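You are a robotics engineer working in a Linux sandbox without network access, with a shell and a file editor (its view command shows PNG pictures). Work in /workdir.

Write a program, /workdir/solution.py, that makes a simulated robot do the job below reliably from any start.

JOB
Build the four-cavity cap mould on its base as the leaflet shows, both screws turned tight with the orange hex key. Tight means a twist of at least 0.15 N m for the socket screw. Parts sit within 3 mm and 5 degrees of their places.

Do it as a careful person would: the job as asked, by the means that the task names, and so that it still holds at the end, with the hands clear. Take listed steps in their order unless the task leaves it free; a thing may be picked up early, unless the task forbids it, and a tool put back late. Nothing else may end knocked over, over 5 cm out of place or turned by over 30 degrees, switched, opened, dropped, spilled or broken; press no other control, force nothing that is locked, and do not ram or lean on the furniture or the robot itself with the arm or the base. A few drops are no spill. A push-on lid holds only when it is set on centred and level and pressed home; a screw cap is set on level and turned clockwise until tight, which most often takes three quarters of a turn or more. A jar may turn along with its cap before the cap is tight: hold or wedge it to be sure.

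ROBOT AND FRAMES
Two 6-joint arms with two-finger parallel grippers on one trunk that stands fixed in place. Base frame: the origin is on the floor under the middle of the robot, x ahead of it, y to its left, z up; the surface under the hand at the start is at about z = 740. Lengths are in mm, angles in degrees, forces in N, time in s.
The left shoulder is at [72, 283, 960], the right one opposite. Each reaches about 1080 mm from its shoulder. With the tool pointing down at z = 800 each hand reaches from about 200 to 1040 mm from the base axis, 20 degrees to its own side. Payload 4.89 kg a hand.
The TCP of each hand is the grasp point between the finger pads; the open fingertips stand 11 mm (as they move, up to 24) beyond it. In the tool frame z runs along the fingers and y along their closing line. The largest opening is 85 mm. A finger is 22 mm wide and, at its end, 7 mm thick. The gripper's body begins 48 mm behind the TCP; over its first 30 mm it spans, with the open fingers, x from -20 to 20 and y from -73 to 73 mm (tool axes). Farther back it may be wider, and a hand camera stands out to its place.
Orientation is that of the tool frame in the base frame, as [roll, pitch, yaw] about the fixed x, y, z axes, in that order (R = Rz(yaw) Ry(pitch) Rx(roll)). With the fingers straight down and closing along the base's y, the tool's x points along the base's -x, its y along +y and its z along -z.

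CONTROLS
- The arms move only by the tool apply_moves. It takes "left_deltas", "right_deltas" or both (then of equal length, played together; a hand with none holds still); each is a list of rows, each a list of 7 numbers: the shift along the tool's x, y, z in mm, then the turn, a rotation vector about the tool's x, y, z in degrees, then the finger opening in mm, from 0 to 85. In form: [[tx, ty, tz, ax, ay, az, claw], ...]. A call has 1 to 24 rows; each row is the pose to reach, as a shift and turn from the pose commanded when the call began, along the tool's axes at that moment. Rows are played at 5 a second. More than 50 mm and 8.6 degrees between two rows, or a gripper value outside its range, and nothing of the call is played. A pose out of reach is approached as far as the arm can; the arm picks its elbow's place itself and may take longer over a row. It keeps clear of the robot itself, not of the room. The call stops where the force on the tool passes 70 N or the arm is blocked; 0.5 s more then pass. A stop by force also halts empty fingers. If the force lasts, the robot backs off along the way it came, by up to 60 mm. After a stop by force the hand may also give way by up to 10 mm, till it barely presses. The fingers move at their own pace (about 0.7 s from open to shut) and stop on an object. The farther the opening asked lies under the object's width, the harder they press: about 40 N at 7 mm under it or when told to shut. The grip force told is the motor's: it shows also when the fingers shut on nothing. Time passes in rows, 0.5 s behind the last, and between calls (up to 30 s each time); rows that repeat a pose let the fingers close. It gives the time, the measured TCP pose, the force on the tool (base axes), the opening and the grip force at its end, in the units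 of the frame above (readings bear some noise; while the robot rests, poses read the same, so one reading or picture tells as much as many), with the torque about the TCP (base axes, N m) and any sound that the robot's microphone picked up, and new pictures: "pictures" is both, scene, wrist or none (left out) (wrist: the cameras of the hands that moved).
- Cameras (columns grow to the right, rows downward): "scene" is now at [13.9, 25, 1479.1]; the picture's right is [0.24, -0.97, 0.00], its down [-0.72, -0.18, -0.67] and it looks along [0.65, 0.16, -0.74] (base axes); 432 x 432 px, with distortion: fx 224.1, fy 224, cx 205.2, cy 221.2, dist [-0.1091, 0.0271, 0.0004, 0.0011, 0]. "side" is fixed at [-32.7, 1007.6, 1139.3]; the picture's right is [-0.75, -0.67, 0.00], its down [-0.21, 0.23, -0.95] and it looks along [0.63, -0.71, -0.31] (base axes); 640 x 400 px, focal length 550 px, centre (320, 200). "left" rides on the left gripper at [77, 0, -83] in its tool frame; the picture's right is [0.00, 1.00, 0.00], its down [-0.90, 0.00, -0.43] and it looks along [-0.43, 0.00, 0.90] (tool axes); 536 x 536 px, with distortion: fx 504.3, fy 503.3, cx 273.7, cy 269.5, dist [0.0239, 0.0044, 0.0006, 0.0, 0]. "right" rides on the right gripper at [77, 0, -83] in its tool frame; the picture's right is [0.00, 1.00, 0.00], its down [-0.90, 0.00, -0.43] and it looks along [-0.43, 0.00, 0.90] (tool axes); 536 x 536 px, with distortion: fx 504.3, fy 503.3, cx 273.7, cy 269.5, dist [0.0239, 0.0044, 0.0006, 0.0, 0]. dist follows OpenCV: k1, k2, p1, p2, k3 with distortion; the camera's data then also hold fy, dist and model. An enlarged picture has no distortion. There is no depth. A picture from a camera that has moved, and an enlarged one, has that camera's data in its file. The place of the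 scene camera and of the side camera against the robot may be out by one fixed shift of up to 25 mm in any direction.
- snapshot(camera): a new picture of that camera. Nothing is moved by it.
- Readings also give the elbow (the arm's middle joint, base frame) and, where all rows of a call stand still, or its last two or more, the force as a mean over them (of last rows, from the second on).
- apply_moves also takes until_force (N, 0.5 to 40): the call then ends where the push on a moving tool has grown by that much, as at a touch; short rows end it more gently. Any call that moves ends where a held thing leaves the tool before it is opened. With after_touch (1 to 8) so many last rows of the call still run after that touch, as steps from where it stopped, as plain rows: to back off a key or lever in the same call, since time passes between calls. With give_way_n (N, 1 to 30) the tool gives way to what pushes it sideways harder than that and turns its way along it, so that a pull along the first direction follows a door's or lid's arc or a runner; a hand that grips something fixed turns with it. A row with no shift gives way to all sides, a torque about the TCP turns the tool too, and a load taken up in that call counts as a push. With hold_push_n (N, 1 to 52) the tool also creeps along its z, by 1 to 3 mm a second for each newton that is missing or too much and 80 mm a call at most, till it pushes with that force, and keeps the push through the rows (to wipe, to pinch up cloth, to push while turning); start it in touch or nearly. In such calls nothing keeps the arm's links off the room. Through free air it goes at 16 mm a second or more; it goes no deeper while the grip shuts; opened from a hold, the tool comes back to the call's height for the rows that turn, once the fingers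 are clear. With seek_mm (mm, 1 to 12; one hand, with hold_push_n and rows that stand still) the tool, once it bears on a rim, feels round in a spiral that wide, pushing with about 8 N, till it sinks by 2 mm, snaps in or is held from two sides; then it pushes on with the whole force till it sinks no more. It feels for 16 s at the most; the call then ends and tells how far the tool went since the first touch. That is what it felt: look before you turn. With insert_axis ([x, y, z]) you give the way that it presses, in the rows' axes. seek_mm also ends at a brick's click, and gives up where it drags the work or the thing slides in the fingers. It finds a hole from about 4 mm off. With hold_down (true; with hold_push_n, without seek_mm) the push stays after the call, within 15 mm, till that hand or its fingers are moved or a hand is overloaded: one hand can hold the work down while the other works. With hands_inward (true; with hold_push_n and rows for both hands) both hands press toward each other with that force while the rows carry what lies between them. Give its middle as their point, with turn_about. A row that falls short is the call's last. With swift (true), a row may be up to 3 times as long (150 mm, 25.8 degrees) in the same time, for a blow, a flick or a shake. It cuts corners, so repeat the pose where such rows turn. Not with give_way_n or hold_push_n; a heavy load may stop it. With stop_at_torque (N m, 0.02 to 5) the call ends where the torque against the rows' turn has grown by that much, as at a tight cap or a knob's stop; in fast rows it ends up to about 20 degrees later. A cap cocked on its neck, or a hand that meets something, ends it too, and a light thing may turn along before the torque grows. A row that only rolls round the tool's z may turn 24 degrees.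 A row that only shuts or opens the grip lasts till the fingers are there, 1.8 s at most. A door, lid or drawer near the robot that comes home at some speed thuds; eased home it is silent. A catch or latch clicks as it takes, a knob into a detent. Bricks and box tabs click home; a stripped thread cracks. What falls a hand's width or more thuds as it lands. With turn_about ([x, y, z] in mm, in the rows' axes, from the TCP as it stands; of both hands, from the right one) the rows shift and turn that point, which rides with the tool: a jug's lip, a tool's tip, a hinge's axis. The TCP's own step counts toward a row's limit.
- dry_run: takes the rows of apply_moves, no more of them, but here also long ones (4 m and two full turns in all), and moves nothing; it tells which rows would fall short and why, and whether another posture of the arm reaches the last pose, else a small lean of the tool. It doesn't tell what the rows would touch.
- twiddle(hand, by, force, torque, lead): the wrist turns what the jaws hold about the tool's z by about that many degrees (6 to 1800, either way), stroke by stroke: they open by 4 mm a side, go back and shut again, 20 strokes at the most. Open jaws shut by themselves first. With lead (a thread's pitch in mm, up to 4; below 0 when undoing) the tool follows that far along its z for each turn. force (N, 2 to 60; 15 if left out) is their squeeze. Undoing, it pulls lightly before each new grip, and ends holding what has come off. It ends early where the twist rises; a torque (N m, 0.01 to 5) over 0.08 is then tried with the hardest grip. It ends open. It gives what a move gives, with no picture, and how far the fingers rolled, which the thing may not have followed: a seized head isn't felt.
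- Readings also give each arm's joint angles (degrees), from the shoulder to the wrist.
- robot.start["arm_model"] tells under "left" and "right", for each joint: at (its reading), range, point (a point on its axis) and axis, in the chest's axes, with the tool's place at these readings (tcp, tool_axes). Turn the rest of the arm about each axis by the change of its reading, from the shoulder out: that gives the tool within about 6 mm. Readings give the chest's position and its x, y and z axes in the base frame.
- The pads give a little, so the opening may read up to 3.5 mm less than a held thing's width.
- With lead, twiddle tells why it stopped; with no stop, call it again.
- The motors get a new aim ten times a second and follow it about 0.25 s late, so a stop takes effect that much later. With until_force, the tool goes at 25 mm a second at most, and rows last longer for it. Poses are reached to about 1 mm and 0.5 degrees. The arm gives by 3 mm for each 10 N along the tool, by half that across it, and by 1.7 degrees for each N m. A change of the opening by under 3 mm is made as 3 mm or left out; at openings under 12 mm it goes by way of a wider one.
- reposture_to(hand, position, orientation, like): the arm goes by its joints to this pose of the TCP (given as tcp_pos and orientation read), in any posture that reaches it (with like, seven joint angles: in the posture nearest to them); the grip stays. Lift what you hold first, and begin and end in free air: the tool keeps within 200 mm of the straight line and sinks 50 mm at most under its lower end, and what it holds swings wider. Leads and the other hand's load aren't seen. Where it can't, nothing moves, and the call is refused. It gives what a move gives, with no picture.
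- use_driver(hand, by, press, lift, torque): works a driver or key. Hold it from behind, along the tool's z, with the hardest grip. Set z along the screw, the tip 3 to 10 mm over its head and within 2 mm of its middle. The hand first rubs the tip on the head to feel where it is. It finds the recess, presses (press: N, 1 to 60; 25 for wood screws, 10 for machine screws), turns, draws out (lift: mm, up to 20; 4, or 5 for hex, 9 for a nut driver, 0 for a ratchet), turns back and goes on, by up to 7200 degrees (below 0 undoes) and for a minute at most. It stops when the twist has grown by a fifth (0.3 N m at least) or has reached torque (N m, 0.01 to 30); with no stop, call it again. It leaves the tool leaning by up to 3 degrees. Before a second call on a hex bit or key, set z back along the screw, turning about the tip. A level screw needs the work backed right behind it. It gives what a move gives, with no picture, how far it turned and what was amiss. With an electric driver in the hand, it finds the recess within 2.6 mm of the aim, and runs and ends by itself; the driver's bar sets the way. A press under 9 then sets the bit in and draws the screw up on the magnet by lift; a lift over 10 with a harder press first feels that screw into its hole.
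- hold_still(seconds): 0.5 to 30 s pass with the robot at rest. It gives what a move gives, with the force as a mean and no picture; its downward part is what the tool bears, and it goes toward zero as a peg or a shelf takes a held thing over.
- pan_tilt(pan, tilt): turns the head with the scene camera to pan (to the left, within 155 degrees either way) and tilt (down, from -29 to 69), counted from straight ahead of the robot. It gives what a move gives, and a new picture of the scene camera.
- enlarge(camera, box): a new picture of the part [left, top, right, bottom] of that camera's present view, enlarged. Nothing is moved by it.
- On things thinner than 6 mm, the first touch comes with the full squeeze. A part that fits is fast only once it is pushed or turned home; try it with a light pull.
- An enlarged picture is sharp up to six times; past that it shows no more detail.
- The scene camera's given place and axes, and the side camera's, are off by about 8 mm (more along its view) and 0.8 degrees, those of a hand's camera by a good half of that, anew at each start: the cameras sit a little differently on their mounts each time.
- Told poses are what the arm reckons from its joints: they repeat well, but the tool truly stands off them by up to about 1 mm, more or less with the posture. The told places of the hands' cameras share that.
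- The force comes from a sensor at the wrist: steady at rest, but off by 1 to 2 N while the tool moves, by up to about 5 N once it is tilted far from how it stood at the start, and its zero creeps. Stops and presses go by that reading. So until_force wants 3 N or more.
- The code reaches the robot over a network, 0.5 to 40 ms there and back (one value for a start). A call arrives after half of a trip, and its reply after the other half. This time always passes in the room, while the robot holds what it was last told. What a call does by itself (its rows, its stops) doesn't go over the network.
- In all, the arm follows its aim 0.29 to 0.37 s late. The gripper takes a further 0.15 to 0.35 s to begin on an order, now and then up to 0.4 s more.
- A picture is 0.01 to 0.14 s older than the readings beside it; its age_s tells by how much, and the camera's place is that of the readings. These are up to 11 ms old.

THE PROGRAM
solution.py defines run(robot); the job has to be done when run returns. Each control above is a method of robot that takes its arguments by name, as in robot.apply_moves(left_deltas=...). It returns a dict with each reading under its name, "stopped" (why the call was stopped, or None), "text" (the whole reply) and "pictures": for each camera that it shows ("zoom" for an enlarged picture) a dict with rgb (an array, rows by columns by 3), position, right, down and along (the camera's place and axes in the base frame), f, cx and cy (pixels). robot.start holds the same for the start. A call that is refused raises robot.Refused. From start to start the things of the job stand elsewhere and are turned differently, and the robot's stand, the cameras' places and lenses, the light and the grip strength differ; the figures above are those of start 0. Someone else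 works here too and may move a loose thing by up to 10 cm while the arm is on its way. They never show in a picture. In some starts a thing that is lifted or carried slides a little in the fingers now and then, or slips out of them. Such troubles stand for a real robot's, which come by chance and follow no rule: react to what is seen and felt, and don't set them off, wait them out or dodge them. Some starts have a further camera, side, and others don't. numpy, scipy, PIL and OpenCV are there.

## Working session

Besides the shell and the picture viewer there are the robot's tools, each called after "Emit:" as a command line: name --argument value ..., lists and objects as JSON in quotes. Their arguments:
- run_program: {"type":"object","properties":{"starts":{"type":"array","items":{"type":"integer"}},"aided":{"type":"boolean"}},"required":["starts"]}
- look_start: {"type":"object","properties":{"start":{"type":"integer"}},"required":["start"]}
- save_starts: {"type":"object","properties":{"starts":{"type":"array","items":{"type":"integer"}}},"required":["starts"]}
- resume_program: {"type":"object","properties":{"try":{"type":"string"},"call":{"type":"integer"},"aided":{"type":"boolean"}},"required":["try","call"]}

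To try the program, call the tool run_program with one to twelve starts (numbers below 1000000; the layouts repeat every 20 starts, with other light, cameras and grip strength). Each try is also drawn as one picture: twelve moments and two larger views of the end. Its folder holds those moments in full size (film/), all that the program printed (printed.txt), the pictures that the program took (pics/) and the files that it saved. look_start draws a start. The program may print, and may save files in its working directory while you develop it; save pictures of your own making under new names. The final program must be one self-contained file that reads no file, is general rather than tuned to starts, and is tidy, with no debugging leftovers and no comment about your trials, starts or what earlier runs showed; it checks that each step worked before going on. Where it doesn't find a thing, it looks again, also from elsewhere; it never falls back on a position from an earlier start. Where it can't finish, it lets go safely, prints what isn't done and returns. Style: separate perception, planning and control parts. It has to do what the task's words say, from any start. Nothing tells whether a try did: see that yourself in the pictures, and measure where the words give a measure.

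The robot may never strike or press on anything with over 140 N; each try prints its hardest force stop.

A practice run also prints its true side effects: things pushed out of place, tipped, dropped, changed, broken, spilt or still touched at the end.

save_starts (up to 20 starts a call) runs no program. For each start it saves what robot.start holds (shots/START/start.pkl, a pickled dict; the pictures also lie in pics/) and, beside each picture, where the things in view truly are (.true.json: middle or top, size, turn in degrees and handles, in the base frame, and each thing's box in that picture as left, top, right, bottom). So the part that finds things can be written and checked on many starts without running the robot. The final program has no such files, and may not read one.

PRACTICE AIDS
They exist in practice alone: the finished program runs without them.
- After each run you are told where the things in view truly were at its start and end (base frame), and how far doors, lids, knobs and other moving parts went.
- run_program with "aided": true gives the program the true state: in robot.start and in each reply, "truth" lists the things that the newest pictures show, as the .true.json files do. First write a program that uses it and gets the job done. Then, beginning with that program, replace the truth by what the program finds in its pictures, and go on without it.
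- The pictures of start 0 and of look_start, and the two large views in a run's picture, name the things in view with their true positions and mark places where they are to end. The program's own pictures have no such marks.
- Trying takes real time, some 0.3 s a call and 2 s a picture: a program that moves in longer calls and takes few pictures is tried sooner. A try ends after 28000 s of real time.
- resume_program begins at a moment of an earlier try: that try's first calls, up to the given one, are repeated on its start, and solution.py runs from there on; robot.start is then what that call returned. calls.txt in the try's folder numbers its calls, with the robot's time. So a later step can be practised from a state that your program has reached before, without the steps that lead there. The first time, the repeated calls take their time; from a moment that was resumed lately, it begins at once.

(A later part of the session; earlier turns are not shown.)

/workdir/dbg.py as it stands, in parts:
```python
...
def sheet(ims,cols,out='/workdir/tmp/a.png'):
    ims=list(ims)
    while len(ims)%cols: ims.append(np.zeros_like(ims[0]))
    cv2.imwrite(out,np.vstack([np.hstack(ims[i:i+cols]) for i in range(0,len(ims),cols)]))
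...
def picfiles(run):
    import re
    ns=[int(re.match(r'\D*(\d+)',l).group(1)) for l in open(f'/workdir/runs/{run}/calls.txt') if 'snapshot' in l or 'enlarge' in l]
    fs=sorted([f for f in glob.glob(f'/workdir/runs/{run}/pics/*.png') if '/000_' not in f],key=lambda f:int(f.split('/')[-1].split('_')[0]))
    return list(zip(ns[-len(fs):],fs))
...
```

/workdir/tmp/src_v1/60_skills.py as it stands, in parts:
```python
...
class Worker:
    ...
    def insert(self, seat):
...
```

```bash
cd /workdir && cat runs/048_start198/printed.txt; grep -n "dry_run" runs/048_start198/calls.txt | awk -F: 'NR>1 && $1==p+1{print $1} {p=$1}'; sed -n 1,60p solution.py
```

```text
the right arm has no clear way; trying again
the right arm has no clear way; trying again
the right arm has no clear way; trying again
the hand cannot bring the socket screw to its place; trying again
The mould is built.
218
219
220
221
222
223
253
254
255
"""Builds the four-cavity cap mould on its base, in the order of the leaflet.

Parts of this file: geometry, the kit, perception, planning, control, skills, the job.
Lengths are in mm and angles in degrees; a pose is a 4 x 4 matrix in the base frame.
"""
from contextlib import suppress
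from copy import copy
from dataclasses import dataclass
from functools import cached_property, lru_cache, partial
from itertools import islice, permutations, product

import cv2
import numpy as np
from numpy.lib.stride_tricks import sliding_window_view
from scipy.optimize import least_squares
from scipy.spatial.transform import Rotation

# ======================================================================================
# Geometry
# ======================================================================================

UP = np.array([0.0, 0.0, 1.0])


def shift(x=0.0, y=0.0, z=0.0):
    pose = np.eye(4)
    pose[:3, 3] = x, y, z
    return pose


def turn(x=0.0, y=0.0, z=0.0):
    """The pose turned by a rotation vector."""
    pose = np.eye(4)
    pose[:3, :3] = cv2.Rodrigues(np.radians([x, y, z]))[0]
    return pose


def motion(step):
    """The pose for six numbers: a shift and a rotation vector."""
    return shift(*step[:3]) @ turn(*step[3:])


def turn_of(pose):
    return Rotation.from_matrix(pose[:3, :3]).as_rotvec(degrees=True)


def step_of(pose):
    return np.r_[pose[:3, 3], turn_of(pose)]


def inverse(pose):
    return np.linalg.inv(pose)


def apply(pose, points):
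    return np.asarray(points, float) @ pose[:3, :3].T + pose[:3, 3]


def length(vectors):
    return np.linalg.norm(vectors, axis=-1)
```

Emit:
run_program --starts '[182,183,185,187,188,189,191,194,206,215,217,218]'

```text
start 182: the program ran to its end; ended at 1245 s after 694 calls; force stops 0; side effects: none; picture: runs/049_start182/film.png
truly, at the start (base frame, mm): mould base middle [381.0, 86.0, 752.0], turned -31.0 degrees; core retainer plate middle [285.0, 435.0, 746.0], turned -94.0 degrees; stripper plate middle [446.0, 429.0, 746.0], turned 89.0 degrees; cavity plate middle [576.0, 420.0, 753.0], turned -85.0 degrees; core middle [374.0, -102.0, 764.0], turned -10.0 degrees; stripper ring middle [196.0, -125.0, 746.0], turned -6.0 degrees; core middle [446.0, -158.0, 764.0], turned -162.0 degrees; stripper ring middle [315.0, -104.0, 746.0], turned 85.0 degrees; core middle [468.0, -347.0, 764.0], turned 74.0 degrees; stripper ring middle [254.0, -254.0, 746.0], turned 24.0 degrees; core middle [382.0, -256.0, 764.0], turned -125.0 degrees; stripper ring middle [589.0, -25.0, 746.0], turned -165.0 degrees; guide pillar middle [526.0, -96.0, 783.0], turned -94.0 degrees; guide bush middle [274.0, -192.0, 756.0], turned 20.0 degrees; guide pillar middle [523.0, -136.0, 783.0], turned -94.0 degrees; guide bush middle [654.0, -160.0, 756.0], turned -85.0 degrees
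truly, at the end (base frame, mm): mould base middle [381.0, 87.0, 752.0], turned -31.0 degrees; core retainer plate middle [381.0, 86.0, 771.0], turned 149.0 degrees; stripper plate middle [381.0, 86.0, 783.0], turned -31.0 degrees; cavity plate middle [381.0, 86.0, 802.0], turned 149.0 degrees; core middle [435.0, 54.0, 783.0], turned 4.0 degrees; stripper ring middle [363.0, 97.0, 791.0], turned 139.0 degrees; core middle [399.0, 76.0, 783.0], turned -161.0 degrees; stripper ring middle [327.0, 118.0, 791.0], turned 104.0 degrees; core middle [327.0, 118.0, 783.0], turned 91.0 degrees; stripper ring middle [435.0, 54.0, 791.0], turned 71.0 degrees; core middle [363.0, 97.0, 783.0], turned -96.0 degrees; stripper ring middle [399.0, 75.0, 791.0], turned 149.0 degrees; guide pillar middle [280.0, 146.0, 784.0], turned -90.0 degrees; guide bush middle [281.0, 146.0, 809.0], turned 50.0 degrees; guide pillar middle [482.0, 26.0, 784.0], turned -31.0 degrees; guide bush middle [482.0, 26.0, 809.0], turned -86.0 degrees
the core is not where it was; trying again
The mould is built.

start 183: the program ran to its end; ended at 1119 s after 637 calls; force stops 0; side effects: none; picture: runs/049_start183/film.png
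truly, at the start (base frame, mm): mould base middle [514.0, 312.0, 752.0], turned -91.0 degrees; core retainer plate middle [302.0, 552.0, 746.0], turned 79.0 degrees; stripper plate middle [446.0, 649.0, 746.0], turned -89.0 degrees; cavity plate middle [545.0, 640.0, 753.0], turned -100.0 degrees; core middle [450.0, 42.0, 764.0], turned -141.0 degrees; stripper ring middle [646.0, 309.0, 746.0], turned -178.0 degrees; core middle [636.0, 200.0, 764.0], turned -73.0 degrees; stripper ring middle [418.0, 266.0, 746.0], turned -64.0 degrees; core middle [367.0, 74.0, 764.0], turned -107.0 degrees; stripper ring middle [395.0, 337.0, 746.0], turned 118.0 degrees; core middle [674.0, 133.0, 764.0], turned -92.0 degrees; stripper ring middle [453.0, -220.0, 746.0], turned -68.0 degrees; guide pillar middle [565.0, 114.0, 783.0], turned -86.0 degrees; guide bush middle [388.0, 134.0, 756.0], turned -73.0 degrees; guide pillar middle [568.0, 74.0, 783.0], turned -86.0 degrees; guide bush middle [315.0, 332.0, 756.0], turned -37.0 degrees
truly, at the end (base frame, mm): mould base middle [514.0, 312.0, 752.0], turned -91.0 degrees; core retainer plate middle [514.0, 312.0, 771.0], turned 89.0 degrees; stripper plate middle [514.0, 312.0, 783.0], turned -91.0 degrees; cavity plate middle [514.0, 312.0, 802.0], turned -91.0 degrees; core middle [514.0, 333.0, 783.0], turned -19.0 degrees; stripper ring middle [514.0, 333.0, 791.0], turned -89.0 degrees; core middle [512.0, 249.0, 783.0], turned -147.0 degrees; stripper ring middle [513.0, 249.0, 791.0], turned -155.0 degrees; core middle [514.0, 375.0, 783.0], turned 12.0 degrees; stripper ring middle [513.0, 291.0, 791.0], turned -166.0 degrees; core middle [513.0, 291.0, 783.0], turned 11.0 degrees; stripper ring middle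 [515.0, 375.0, 791.0], turned 68.0 degrees; guide pillar middle [516.0, 428.0, 783.0], turned 14.0 degrees; guide bush middle [516.0, 429.0, 809.0], turned 45.0 degrees; guide pillar middle [512.0, 195.0, 784.0], turned -91.0 degrees; guide bush middle [512.0, 194.0, 809.0], turned -127.0 degrees
The mould is built.

start 185: the program ran to its end; ended at 1312 s after 716 calls; force stops 0; side effects: none; picture: runs/049_start185/film.png
truly, at the start (base frame, mm): mould base middle [465.0, 249.0, 752.0], turned -4.0 degrees; core retainer plate middle [346.0, 526.0, 746.0], turned -91.0 degrees; stripper plate middle [472.0, 484.0, 746.0], turned -101.0 degrees; cavity plate middle [685.0, 482.0, 753.0], turned -18.0 degrees; core middle [442.0, 65.0, 764.0], turned 143.0 degrees; stripper ring middle [495.0, 6.0, 746.0], turned -169.0 degrees; core middle [338.0, 138.0, 764.0], turned -126.0 degrees; stripper ring middle [365.0, -1.0, 746.0], turned 134.0 degrees; core middle [474.0, -127.0, 764.0], turned -170.0 degrees; stripper ring middle [655.0, -129.0, 746.0], turned -84.0 degrees; core middle [364.0, -74.0, 764.0], turned -79.0 degrees; stripper ring middle [588.0, -352.0, 746.0], turned 176.0 degrees; guide pillar middle [565.0, -70.0, 783.0], turned -90.0 degrees; guide bush middle [591.0, 80.0, 756.0], turned 144.0 degrees; guide pillar middle [565.0, -110.0, 783.0], turned -90.0 degrees; guide bush middle [321.0, -220.0, 756.0], turned -166.0 degrees
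truly, at the end (base frame, mm): mould base middle [465.0, 249.0, 752.0], turned -4.0 degrees; core retainer plate middle [465.0, 249.0, 771.0], turned 176.0 degrees; stripper plate middle [466.0, 249.0, 783.0], turned 176.0 degrees; cavity plate middle [465.0, 249.0, 802.0], turned -4.0 degrees; core middle [486.0, 248.0, 783.0], turned 90.0 degrees; stripper ring middle [403.0, 253.0, 791.0], turned -141.0 degrees; core middle [528.0, 245.0, 783.0], turned -100.0 degrees; stripper ring middle [444.0, 250.0, 791.0], turned 175.0 degrees; core middle [402.0, 253.0, 783.0], turned -129.0 degrees; stripper ring middle [486.0, 248.0, 791.0], turned -116.0 degrees; core middle [445.0, 251.0, 783.0], turned -37.0 degrees; guide pillar middle [582.0, 241.0, 783.0], turned -64.0 degrees; guide bush middle [348.0, 257.0, 809.0], turned 155.0 degrees; guide pillar middle [349.0, 257.0, 783.0], turned -4.0 degrees; guide bush middle [582.0, 241.0, 809.0], turned -110.0 degrees; sprue bush middle [465.0, 249.0, 816.0], turned -18.0 degrees
the core is not where it was; trying again
The mould is built.

start 187: the program ran to its end; ended at 1480 s after 826 calls; force stops 0; side effects: none; picture: runs/049_start187/film.png
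truly, at the start (base frame, mm): mould base middle [392.0, 184.0, 752.0], turned 168.0 degrees; core retainer plate middle [301.0, 434.0, 746.0], turned 89.0 degrees; stripper plate middle [473.0, 522.0, 746.0], turned -79.0 degrees; cavity plate middle [607.0, 444.0, 753.0], turned -83.0 degrees; core middle [373.0, -214.0, 764.0], turned 99.0 degrees; stripper ring middle [601.0, 203.0, 746.0], turned 14.0 degrees; core middle [614.0, -15.0, 764.0], turned -25.0 degrees; stripper ring middle [303.0, -61.0, 746.0], turned 67.0 degrees; core middle [630.0, -133.0, 764.0], turned -64.0 degrees; stripper ring middle [270.0, -4.0, 746.0], turned -3.0 degrees; core middle [530.0, -331.0, 764.0], turned -79.0 degrees; stripper ring middle [470.0, 16.0, 746.0], turned -89.0 degrees; guide pillar middle [565.0, -70.0, 783.0], turned -90.0 degrees; guide bush middle [433.0, -351.0, 756.0], turned 129.0 degrees; guide pillar middle [565.0, -110.0, 783.0], turned -90.0 degrees; guide bush middle [526.0, 21.0, 756.0], turned 44.0 degrees
truly, at the end (base frame, mm): mould base middle [392.0, 184.0, 752.0], turned 167.0 degrees; core retainer plate middle [392.0, 184.0, 771.0], turned -13.0 degrees; stripper plate middle [392.0, 184.0, 783.0], turned 168.0 degrees; cavity plate middle [391.0, 184.0, 802.0], turned 168.0 degrees; core middle [371.0, 188.0, 783.0], turned 147.0 degrees; stripper ring middle [412.0, 179.0, 791.0], turned 19.0 degrees; core middle [453.0, 170.0, 783.0], turned -68.0 degrees; stripper ring middle [453.0, 170.0, 791.0], turned 101.0 degrees; core middle [412.0, 179.0, 783.0], turned -76.0 degrees; stripper ring middle [371.0, 188.0, 791.0], turned 36.0 degrees; core middle [330.0, 197.0, 783.0], turned -135.0 degrees; stripper ring middle [330.0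, 197.0, 791.0], turned -79.0 degrees; guide pillar middle [278.0, 209.0, 784.0], turned -72.0 degrees; guide bush middle [505.0, 159.0, 809.0], turned 178.0 degrees; guide pillar middle [506.0, 159.0, 784.0], turned -12.0 degrees; guide bush middle [277.0, 209.0, 809.0], turned 60.0 degrees
the key has slid in the fingers; trying again
the key has slid in the fingers; trying again
the stripper ring slipped out of the fingers; trying again
The mould is built.

start 188: the program ran to its end; ended at 1395 s after 793 calls; force stops 0; side effects: none; picture: runs/049_start188/film.png
truly, at the start (base frame, mm): mould base middle [459.0, 278.0, 752.0], turned -89.0 degrees; core retainer plate middle [253.0, 723.0, 746.0], turned -99.0 degrees; stripper plate middle [395.0, 613.0, 746.0], turned -93.0 degrees; cavity plate middle [566.0, 677.0, 753.0], turned 60.0 degrees; core middle [553.0, 373.0, 764.0], turned 136.0 degrees; stripper ring middle [340.0, 393.0, 746.0], turned -83.0 degrees; core middle [306.0, 160.0, 764.0], turned 0.0 degrees; stripper ring middle [335.0, 2.0, 746.0], turned -71.0 degrees; core middle [389.0, 81.0, 764.0], turned 14.0 degrees; stripper ring middle [225.0, 136.0, 746.0], turned -177.0 degrees; core middle [251.0, -153.0, 764.0], turned 178.0 degrees; stripper ring middle [296.0, 71.0, 746.0], turned 176.0 degrees; guide pillar middle [518.0, 82.0, 783.0], turned -96.0 degrees; guide bush middle [641.0, -24.0, 756.0], turned 156.0 degrees; guide pillar middle [514.0, 42.0, 783.0], turned -96.0 degrees; guide bush middle [259.0, -9.0, 756.0], turned -74.0 degrees
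truly, at the end (base frame, mm): mould base middle [459.0, 278.0, 752.0], turned -89.0 degrees; core retainer plate middle [459.0, 278.0, 771.0], turned 91.0 degrees; stripper plate middle [459.0, 278.0, 783.0], turned -89.0 degrees; cavity plate middle [460.0, 278.0, 802.0], turned 91.0 degrees; core middle [460.0, 215.0, 783.0], turned 48.0 degrees; stripper ring middle [461.0, 215.0, 791.0], turned 154.0 degrees; core middle [459.0, 299.0, 783.0], turned -58.0 degrees; stripper ring middle [458.0, 341.0, 791.0], turned 47.0 degrees; core middle [459.0, 257.0, 783.0], turned 127.0 degrees; stripper ring middle [459.0, 299.0, 791.0], turned -73.0 degrees; core middle [458.0, 341.0, 783.0], turned -32.0 degrees; stripper ring middle [460.0, 257.0, 791.0], turned -65.0 degrees; guide pillar middle [461.0, 161.0, 784.0], turned -165.0 degrees; guide bush middle [457.0, 395.0, 809.0], turned 127.0 degrees; guide pillar middle [457.0, 395.0, 784.0], turned -90.0 degrees; guide bush middle [461.0, 161.0, 809.0], turned -118.0 degrees
the core slipped out of the fingers; trying again
the core retainer plate caught at one end; trying again
the stripper ring slipped out of the fingers; trying again
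the locating ring is not where it was; trying again
The mould is built.

start 189: the program ran to its end; ended at 1497 s after 848 calls; force stops 0; side effects: none; picture: runs/049_start189/film.png
truly, at the start (base frame, mm): mould base middle [429.0, 94.0, 752.0], turned -90.0 degrees; core retainer plate middle [255.0, 412.0, 746.0], turned -74.0 degrees; stripper plate middle [391.0, 417.0, 746.0], turned -89.0 degrees; cavity plate middle [554.0, 360.0, 753.0], turned -97.0 degrees; core middle [552.0, -15.0, 764.0], turned -170.0 degrees; stripper ring middle [272.0, -93.0, 746.0], turned -173.0 degrees; core middle [260.0, 123.0, 764.0], turned 88.0 degrees; stripper ring middle [567.0, 59.0, 746.0], turned 13.0 degrees; core middle [400.0, -249.0, 764.0], turned -150.0 degrees; stripper ring middle [257.0, 35.0, 746.0], turned 18.0 degrees; core middle [307.0, -252.0, 764.0], turned -5.0 degrees; stripper ring middle [246.0, -235.0, 746.0], turned -114.0 degrees; guide pillar middle [497.0, -106.0, 783.0], turned -66.0 degrees; guide bush middle [336.0, 120.0, 756.0], turned 80.0 degrees; guide pillar middle [514.0, -143.0, 783.0], turned -66.0 degrees; guide bush middle [267.0, -20.0, 756.0], turned 143.0 degrees
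truly, at the end (base frame, mm): mould base middle [429.0, 94.0, 752.0], turned -90.0 degrees; core retainer plate middle [429.0, 94.0, 771.0], turned 90.0 degrees; stripper plate middle [429.0, 94.0, 783.0], turned -90.0 degrees; cavity plate middle [429.0, 94.0, 802.0], turned -90.0 degrees; core middle [429.0, 73.0, 783.0], turned 129.0 degrees; stripper ring middle [429.0, 115.0, 791.0], turned 141.0 degrees; core middle [429.0, 31.0, 783.0], turned 28.0 degrees; stripper ring middle [429.0, 31.0, 791.0], turned -45.0 degrees; core middle [429.0, 115.0, 783.0], turned -180.0 degrees; stripper ring middle [429.0, 73.0, 791.0], turned -26.0 degrees; core middle [429.0, 157.0, 783.0], turned -35.0 degrees; stripper ring middle [429.0, 157.0, 791.0], turned -160.0 degrees; guide pillar middle [428.0, -23.0, 784.0], turned -120.0 degrees; guide bush middle [429.0, -23.0, 809.0], turned -10.0 degrees; guide pillar middle [429.0, 211.0, 784.0], turned -90.0 degrees; guide bush middle [430.0, 211.0, 809.0], turned 98.0 degrees
the socket screw is not where it was; trying again
the cavity plate caught at one end; trying again
the cavity plate caught at one end; trying again
The mould is built.

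start 191: the program ran to its end; ended at 1611 s after 912 calls; force stops 0; side effects: none; picture: runs/049_start191/film.png
truly, at the start (base frame, mm): mould base middle [432.0, 231.0, 752.0], turned -90.0 degrees; core retainer plate middle [293.0, 360.0, 746.0], turned 88.0 degrees; stripper plate middle [323.0, 648.0, 746.0], turned -91.0 degrees; cavity plate middle [534.0, 587.0, 753.0], turned 75.0 degrees; core middle [219.0, 57.0, 764.0], turned -92.0 degrees; stripper ring middle [572.0, 252.0, 746.0], turned -150.0 degrees; core middle [382.0, -131.0, 764.0], turned -32.0 degrees; stripper ring middle [242.0, 191.0, 746.0], turned 175.0 degrees; core middle [477.0, -200.0, 764.0], turned 153.0 degrees; stripper ring middle [433.0, 6.0, 746.0], turned -140.0 degrees; core middle [278.0, -217.0, 764.0], turned 156.0 degrees; stripper ring middle [352.0, 13.0, 746.0], turned 124.0 degrees; guide pillar middle [532.0, 55.0, 783.0], turned -87.0 degrees; guide bush middle [553.0, 117.0, 756.0], turned -70.0 degrees; guide pillar middle [535.0, 15.0, 783.0], turned -87.0 degrees; guide bush middle [412.0, -55.0, 756.0], turned -14.0 degrees
truly, at the end (base frame, mm): mould base middle [432.0, 231.0, 752.0], turned -90.0 degrees; core retainer plate middle [432.0, 231.0, 771.0], turned 90.0 degrees; stripper plate middle [432.0, 231.0, 783.0], turned -90.0 degrees; cavity plate middle [433.0, 231.0, 802.0], turned 90.0 degrees; core middle [432.0, 168.0, 783.0], turned -2.0 degrees; stripper ring middle [433.0, 168.0, 791.0], turned 111.0 degrees; core middle [432.0, 210.0, 783.0], turned -77.0 degrees; stripper ring middle [432.0, 252.0, 791.0], turned 114.0 degrees; core middle [432.0, 252.0, 783.0], turned -126.0 degrees; stripper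 ring middle [433.0, 210.0, 791.0], turned -21.0 degrees; core middle [432.0, 294.0, 783.0], turned -54.0 degrees; stripper ring middle [432.0, 294.0, 791.0], turned 75.0 degrees; guide pillar middle [433.0, 114.0, 784.0], turned -149.0 degrees; guide bush middle [432.0, 114.0, 809.0], turned -152.0 degrees; guide pillar middle [432.0, 348.0, 783.0], turned -90.0 degrees; guide bush middle [432.0, 348.0, 809.0], turned 121.0 degrees
the key has slid in the fingers; trying again
the stripper ring slipped out of the fingers; trying again
the stripper ring slipped out of the fingers; trying again
the stripper ring slipped out of the fingers; trying again
The mould is built.

start 194: the program ran to its end; ended at 939 s after 510 calls; force stops 0; side effects: cm key is still touched; picture: runs/049_start194/film.png
truly, at the start (base frame, mm): mould base middle [430.0, 153.0, 752.0], turned -84.0 degrees; core retainer plate middle [271.0, 373.0, 746.0], turned -74.0 degrees; stripper plate middle [466.0, 483.0, 746.0], turned -82.0 degrees; cavity plate middle [570.0, 419.0, 753.0], turned -93.0 degrees; core middle [588.0, 222.0, 764.0], turned -131.0 degrees; stripper ring middle [368.0, -60.0, 746.0], turned 92.0 degrees; core middle [587.0, -57.0, 764.0], turned 43.0 degrees; stripper ring middle [435.0, -296.0, 746.0], turned 8.0 degrees; core middle [235.0, 124.0, 764.0], turned 166.0 degrees; stripper ring middle [256.0, -277.0, 746.0], turned -78.0 degrees; core middle [372.0, -259.0, 764.0], turned 163.0 degrees; stripper ring middle [595.0, 72.0, 746.0], turned -111.0 degrees; guide pillar middle [508.0, -63.0, 783.0], turned -88.0 degrees; guide bush middle [255.0, 49.0, 756.0], turned -158.0 degrees; guide pillar middle [510.0, -103.0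, 783.0], turned -88.0 degrees; guide bush middle [281.0, -218.0, 756.0], turned -3.0 degrees
truly, at the end (base frame, mm): mould base middle [429.0, 153.0, 752.0], turned -84.0 degrees; core retainer plate middle [429.0, 153.0, 771.0], turned -83.0 degrees; stripper plate middle [466.0, 483.0, 746.0], turned -82.0 degrees; cavity plate middle [570.0, 419.0, 753.0], turned -93.0 degrees; core middle [432.0, 132.0, 783.0], turned 140.0 degrees; stripper ring middle [368.0, -60.0, 746.0], turned 92.0 degrees; core middle [427.0, 174.0, 783.0], turned -10.0 degrees; stripper ring middle [435.0, -296.0, 746.0], turned 8.0 degrees; core middle [436.0, 90.0, 783.0], turned 113.0 degrees; stripper ring middle [256.0, -277.0, 746.0], turned -78.0 degrees; core middle [422.0, 216.0, 783.0], turned 139.0 degrees; stripper ring middle [595.0, 72.0, 746.0], turned -111.0 degrees; guide pillar middle [508.0, -63.0, 783.0], turned -88.0 degrees; guide bush middle [255.0, 49.0, 756.0], turned -158.0 degrees; guide pillar middle [510.0, -103.0, 783.0], turned -88.0 degrees; guide bush middle [281.0, -218.0, 756.0], turned -3.0 degrees
the core slipped out of the fingers; trying again
the key has slid in the fingers; trying again
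the key's tip was not made out; trying again
the key's tip was not made out; trying again
the hex key stopped -28.4 mm from its level; trying again
the key's tip was not made out; trying again
there is no free spot for the hex key; trying again
the mould base is not where it was; trying again
there is no free spot for the hex key; trying again
there is no free spot for the hex key; trying again
there is no free spot for the hex key; trying again
Stopped: there is no free spot for the hex key. Not done: tighten a screw, put the key back, fit the guide pillar, fit the guide pillar, fit the stripper plate, fit the stripper ring, fit the stripper ring, fit the stripper ring, fit the stripper ring, fit the cavity plate, fit the guide bush, fit the guide bush, fit the sprue bush, fit the locating ring

start 206: the program ran to its end; ended at 4700 s after 2313 calls; force stops 0; side effects: cm pillar1 on the floor; picture: runs/049_start206/film.png
truly, at the start (base frame, mm): mould base middle [511.0, 185.0, 752.0], turned -95.0 degrees; core retainer plate middle [366.0, 428.0, 746.0], turned 92.0 degrees; stripper plate middle [471.0, 546.0, 746.0], turned -95.0 degrees; cavity plate middle [597.0, 504.0, 753.0], turned -99.0 degrees; core middle [377.0, 80.0, 764.0], turned 93.0 degrees; stripper ring middle [350.0, -255.0, 746.0], turned 79.0 degrees; core middle [396.0, 15.0, 764.0], turned 121.0 degrees; stripper ring middle [493.0, -165.0, 746.0], turned -100.0 degrees; core middle [320.0, 94.0, 764.0], turned -149.0 degrees; stripper ring middle [408.0, -221.0, 746.0], turned 29.0 degrees; core middle [624.0, 97.0, 764.0], turned 112.0 degrees; stripper ring middle [556.0, -154.0, 746.0], turned 131.0 degrees; guide pillar middle [636.0, -24.0,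 783.0], turned -81.0 degrees; guide bush middle [625.0, 262.0, 756.0], turned 57.0 degrees; guide pillar middle [642.0, -63.0, 783.0], turned -81.0 degrees; guide bush middle [407.0, 252.0, 756.0], turned -125.0 degrees
truly, at the end (base frame, mm): mould base middle [511.0, 185.0, 752.0], turned -95.0 degrees; core retainer plate middle [511.0, 186.0, 771.0], turned 85.0 degrees; stripper plate middle [471.0, 546.0, 746.0], turned -95.0 degrees; cavity plate middle [597.0, 504.0, 753.0], turned -99.0 degrees; core middle [505.0, 123.0, 783.0], turned 28.0 degrees; stripper ring middle [350.0, -255.0, 746.0], turned 79.0 degrees; core middle [513.0, 207.0, 783.0], turned -129.0 degrees; stripper ring middle [493.0, -165.0, 746.0], turned -100.0 degrees; core middle [517.0, 248.0, 783.0], turned -40.0 degrees; stripper ring middle [408.0, -221.0, 746.0], turned 29.0 degrees; core middle [509.0, 165.0, 783.0], turned 30.0 degrees; stripper ring middle [556.0, -154.0, 746.0], turned 131.0 degrees; guide pillar middle [500.0, 69.0, 783.0], turned 170.0 degrees; guide bush middle [625.0, 262.0, 756.0], turned 57.0 degrees; guide pillar middle [640.0, -525.0, 6.0], turned 49.0 degrees; guide bush middle [407.0, 252.0, 756.0], turned -125.0 degrees
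the core has turned in the fingers; trying again
the screw does not come tight; trying again
the key has slid in the fingers; trying again
the hex key stopped 20.3 mm from its level; trying again
the hex key stopped 20.3 mm from its level; trying again
the hex key stopped 19.7 mm from its level; trying again
the hex key stopped -37.0 mm from its level; trying again
the left arm fell short; trying again
the hex key stopped -23.1 mm from its level; trying again
the guide pillar does not go home; trying again
the guide pillar does not go home; trying again
the guide pillar was not found; trying again
the guide pillar was not found; trying again
the guide pillar was not found; trying again
the guide pillar was not found; trying again
the guide pillar was not found; trying again
the guide pillar was not found; trying again
the guide pillar was not found; trying again
the guide pillar was not found; trying again
the guide pillar was not found; trying again
Stopped: the guide pillar was not found. Not done: fit the guide pillar, fit the stripper plate, fit the stripper ring, fit the stripper ring, fit the stripper ring, fit the stripper ring, fit the cavity plate, fit the guide bush, fit the guide bush, fit the sprue bush, fit the locating ring

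start 215: the program ran to its end; ended at 1372 s after 736 calls; force stops 0; side effects: none; picture: runs/049_start215/film.png
truly, at the start (base frame, mm): mould base middle [354.0, 194.0, 752.0], turned -16.0 degrees; core retainer plate middle [270.0, 503.0, 746.0], turned -91.0 degrees; stripper plate middle [402.0, 493.0, 746.0], turned -86.0 degrees; cavity plate middle [517.0, 507.0, 753.0], turned -99.0 degrees; core middle [595.0, 70.0, 764.0], turned -37.0 degrees; stripper ring middle [440.0, -354.0, 746.0], turned -86.0 degrees; core middle [572.0, 256.0, 764.0], turned 5.0 degrees; stripper ring middle [289.0, -319.0, 746.0], turned 177.0 degrees; core middle [430.0, -179.0, 764.0], turned -33.0 degrees; stripper ring middle [271.0, -50.0, 746.0], turned -56.0 degrees; core middle [444.0, -59.0, 764.0], turned 87.0 degrees; stripper ring middle [610.0, -224.0, 746.0], turned 151.0 degrees; guide pillar middle [523.0, -67.0, 783.0], turned -95.0 degrees; guide bush middle [434.0, 58.0, 756.0], turned -45.0 degrees; guide pillar middle [520.0, -107.0, 783.0], turned -95.0 degrees; guide bush middle [335.0, 30.0, 756.0], turned -43.0 degrees
truly, at the end (base frame, mm): mould base middle [354.0, 194.0, 752.0], turned -16.0 degrees; core retainer plate middle [354.0, 195.0, 771.0], turned 164.0 degrees; stripper plate middle [354.0, 194.0, 783.0], turned 164.0 degrees; cavity plate middle [354.0, 195.0, 802.0], turned 164.0 degrees; core middle [374.0, 188.0, 783.0], turned -90.0 degrees; stripper ring middle [415.0, 177.0, 791.0], turned -41.0 degrees; core middle [414.0, 177.0, 783.0], turned -11.0 degrees; stripper ring middle [334.0, 201.0, 791.0], turned 161.0 degrees; core middle [293.0, 212.0, 783.0], turned -5.0 degrees; stripper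 ring middle [294.0, 212.0, 791.0], turned -31.0 degrees; core middle [334.0, 200.0, 783.0], turned 101.0 degrees; stripper ring middle [374.0, 189.0, 791.0], turned 149.0 degrees; guide pillar middle [242.0, 227.0, 784.0], turned -74.0 degrees; guide bush middle [242.0, 228.0, 809.0], turned -3.0 degrees; guide pillar middle [466.0, 162.0, 784.0], turned -17.0 degrees; guide bush middle [466.0, 162.0, 809.0], turned -14.0 degrees
the core is not where it was; trying again
The mould is built.

start 217: the program ran to its end; ended at 1292 s after 752 calls; force stops 0; side effects: none; picture: runs/049_start217/film.png
truly, at the start (base frame, mm): mould base middle [550.0, 332.0, 752.0], turned 2.0 degrees; core retainer plate middle [376.0, 570.0, 746.0], turned -83.0 degrees; stripper plate middle [497.0, 568.0, 746.0], turned -91.0 degrees; cavity plate middle [712.0, 599.0, 753.0], turned -166.0 degrees; core middle [349.0, 292.0, 764.0], turned -118.0 degrees; stripper ring middle [352.0, 223.0, 746.0], turned -83.0 degrees; core middle [587.0, 209.0, 764.0], turned -99.0 degrees; stripper ring middle [544.0, -259.0, 746.0], turned 172.0 degrees; core middle [708.0, 174.0, 764.0], turned -53.0 degrees; stripper ring middle [426.0, 187.0, 746.0], turned 100.0 degrees; core middle [659.0, -225.0, 764.0], turned -129.0 degrees; stripper ring middle [350.0, 112.0, 746.0], turned 62.0 degrees; guide pillar middle [620.0, 35.0, 783.0], turned -93.0 degrees; guide bush middle [354.0, -183.0, 756.0], turned 35.0 degrees; guide pillar middle [618.0, -5.0, 783.0], turned -93.0 degrees; guide bush middle [283.0, 147.0, 756.0], turned 21.0 degrees
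truly, at the end (base frame, mm): mould base middle [550.0, 332.0, 752.0], turned 2.0 degrees; core retainer plate middle [550.0, 333.0, 771.0], turned -178.0 degrees; stripper plate middle [551.0, 333.0, 783.0], turned -178.0 degrees; cavity plate middle [551.0, 333.0, 802.0], turned -178.0 degrees; core middle [530.0, 332.0, 783.0], turned -115.0 degrees; stripper ring middle [572.0, 333.0, 791.0], turned -67.0 degrees; core middle [488.0, 331.0, 783.0], turned -77.0 degrees; stripper ring middle [614.0, 335.0, 791.0], turned -139.0 degrees; core middle [571.0, 333.0, 783.0], turned -35.0 degrees; stripper ring middle [488.0, 331.0, 791.0], turned 115.0 degrees; core middle [614.0, 334.0, 783.0], turned -112.0 degrees; stripper ring middle [530.0, 332.0, 791.0], turned 92.0 degrees; guide pillar middle [668.0, 336.0, 784.0], turned -73.0 degrees; guide bush middle [668.0, 337.0, 809.0], turned 82.0 degrees; guide pillar middle [433.0, 329.0, 783.0], turned 1.0 degrees; guide bush middle [434.0, 329.0, 809.0], turned 53.0 degrees
the core slipped out of the fingers; trying again
the stripper plate caught at one end; trying again
the stripper ring is not where it was; trying again
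The mould is built.

start 218: the program ran to its end; ended at 1541 s after 846 calls; force stops 0; side effects: none; picture: runs/049_start218/film.png
truly, at the start (base frame, mm): mould base middle [361.0, 285.0, 752.0], turned 1.0 degrees; core retainer plate middle [294.0, 544.0, 746.0], turned -94.0 degrees; stripper plate middle [390.0, 506.0, 746.0], turned -90.0 degrees; cavity plate middle [585.0, 602.0, 753.0], turned -16.0 degrees; core middle [261.0, -84.0, 764.0], turned -103.0 degrees; stripper ring middle [668.0, 29.0, 746.0], turned 121.0 degrees; core middle [705.0, -72.0, 764.0], turned -101.0 degrees; stripper ring middle [445.0, 162.0, 746.0], turned 122.0 degrees; core middle [361.0, 96.0, 764.0], turned 125.0 degrees; stripper ring middle [416.0, -18.0, 746.0], turned 91.0 degrees; core middle [211.0, 10.0, 764.0], turned 138.0 degrees; stripper ring middle [425.0, 69.0, 746.0], turned -158.0 degrees; guide pillar middle [518.0, -5.0, 783.0], turned -91.0 degrees; guide bush middle [399.0, -145.0, 756.0], turned -62.0 degrees; guide pillar middle [517.0, -45.0, 783.0], turned -91.0 degrees; guide bush middle [262.0, 89.0, 756.0], turned 54.0 degrees
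truly, at the end (base frame, mm): mould base middle [361.0, 285.0, 752.0], turned 1.0 degrees; core retainer plate middle [360.0, 285.0, 771.0], turned -179.0 degrees; stripper plate middle [360.0, 285.0, 783.0], turned -179.0 degrees; cavity plate middle [360.0, 285.0, 802.0], turned 1.0 degrees; core middle [381.0, 286.0, 783.0], turned -57.0 degrees; stripper ring middle [423.0, 286.0, 791.0], turned -147.0 degrees; core middle [424.0, 287.0, 783.0], turned -69.0 degrees; stripper ring middle [297.0, 284.0, 791.0], turned 136.0 degrees; core middle [298.0, 284.0, 783.0], turned 156.0 degrees; stripper ring middle [381.0, 285.0, 791.0], turned 123.0 degrees; core middle [340.0, 285.0, 783.0], turned 139.0 degrees; stripper ring middle [340.0, 285.0, 791.0], turned -128.0 degrees; guide pillar middle [244.0, 283.0, 783.0], turned -59.0 degrees; guide bush middle [478.0, 287.0, 809.0], turned -15.0 degrees; guide pillar middle [478.0, 287.0, 784.0], turned 2.0 degrees; guide bush middle [244.0, 282.0, 809.0], turned -29.0 degrees
the right arm has no clear way; trying again
the right arm has no clear way; trying again
the right arm has no clear way; trying again
the hand cannot bring the socket screw to its place; trying again
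the guide pillar was not seen beside the plate; trying again
the guide bush slipped out of the fingers; trying again
The mould is built.
```

```bash
cd /workdir && cat > tmp/t2.py <<'E'
import sys; sys.path.insert(0,'/workdir')
from dbg import *
run,a,b,out=sys.argv[1],int(sys.argv[2]),int(sys.argv[3]),sys.argv[4]
ims=[]
for n,p in picfiles(run):
    if a<=n<=b:
        im=cv2.resize(cv2.imread(p),(240,240),interpolation=cv2.INTER_AREA);cv2.putText(im,f'{n}',(3,16),0,.6,(0,255,255),2);ims.append(im)
print(len(ims));sheet(ims[:56],8,out)
E
python3 - <<'E'
import sys; sys.path.insert(0,'/workdir')
from dbg import *
for r in ('049_start194','049_start206'):
    print(r,[(n,p.split('_')[-1][0]) for n,p in picfiles(r) if 230<n<900][:190].__repr__().replace("'",'').replace(', ','').replace(')(',' '))
E
python3 tmp/t2.py 049_start194 285 510 tmp/a.png; python3 tmp/t2.py 049_start206 270 900 tmp/b.png
```

```text
049_start194 [(231z 234l 240l 244l 250l 252l 258l 259z 267z 270l 272l 278l 279z 287z 290l 292l 299l 301z 305l 314z 323z 327l 336z 340l 349z 353l 357l 358z 362l 373l 376l 379l 382l 386l 388l 395l 397z 401l 410z 418z 422l 429l 431z 435l 444z 453z 457l 466z 467l 468z 469l 472l 474z 475l 476z 477l 481l 482z 483l 484z 485l 489l 502l 504z 505l 506z 507l 510l)]
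049_start206 [(235z 238z 241l 247l 249l 254l 257l 259l 265l 266z 272z 274z 279z 282l 284l 290l 291z 297z 299z 304z 307l 309l 315l 317z 321l 330z 334l 343z 347l 356z 360l 369z 373l 382z 386l 395z 399l 408z 412l 421z 425l 434z 438l 447z 451l 460z 464l 473z 477l 483z 487l 497l 499z 503l 512z 516l 525z 529l 538z 542l 549l 551z 555l 564z 568l 577z 581l 585l 586z 590l 636l 639l 642l 645l 649l 651l 658l 660z 664l 673z 677l 686z 690l 699z 703l 710l 711z 715l 761l 762z 766l 812l 813z 817l 863l 864z 868l)]
55
87
```

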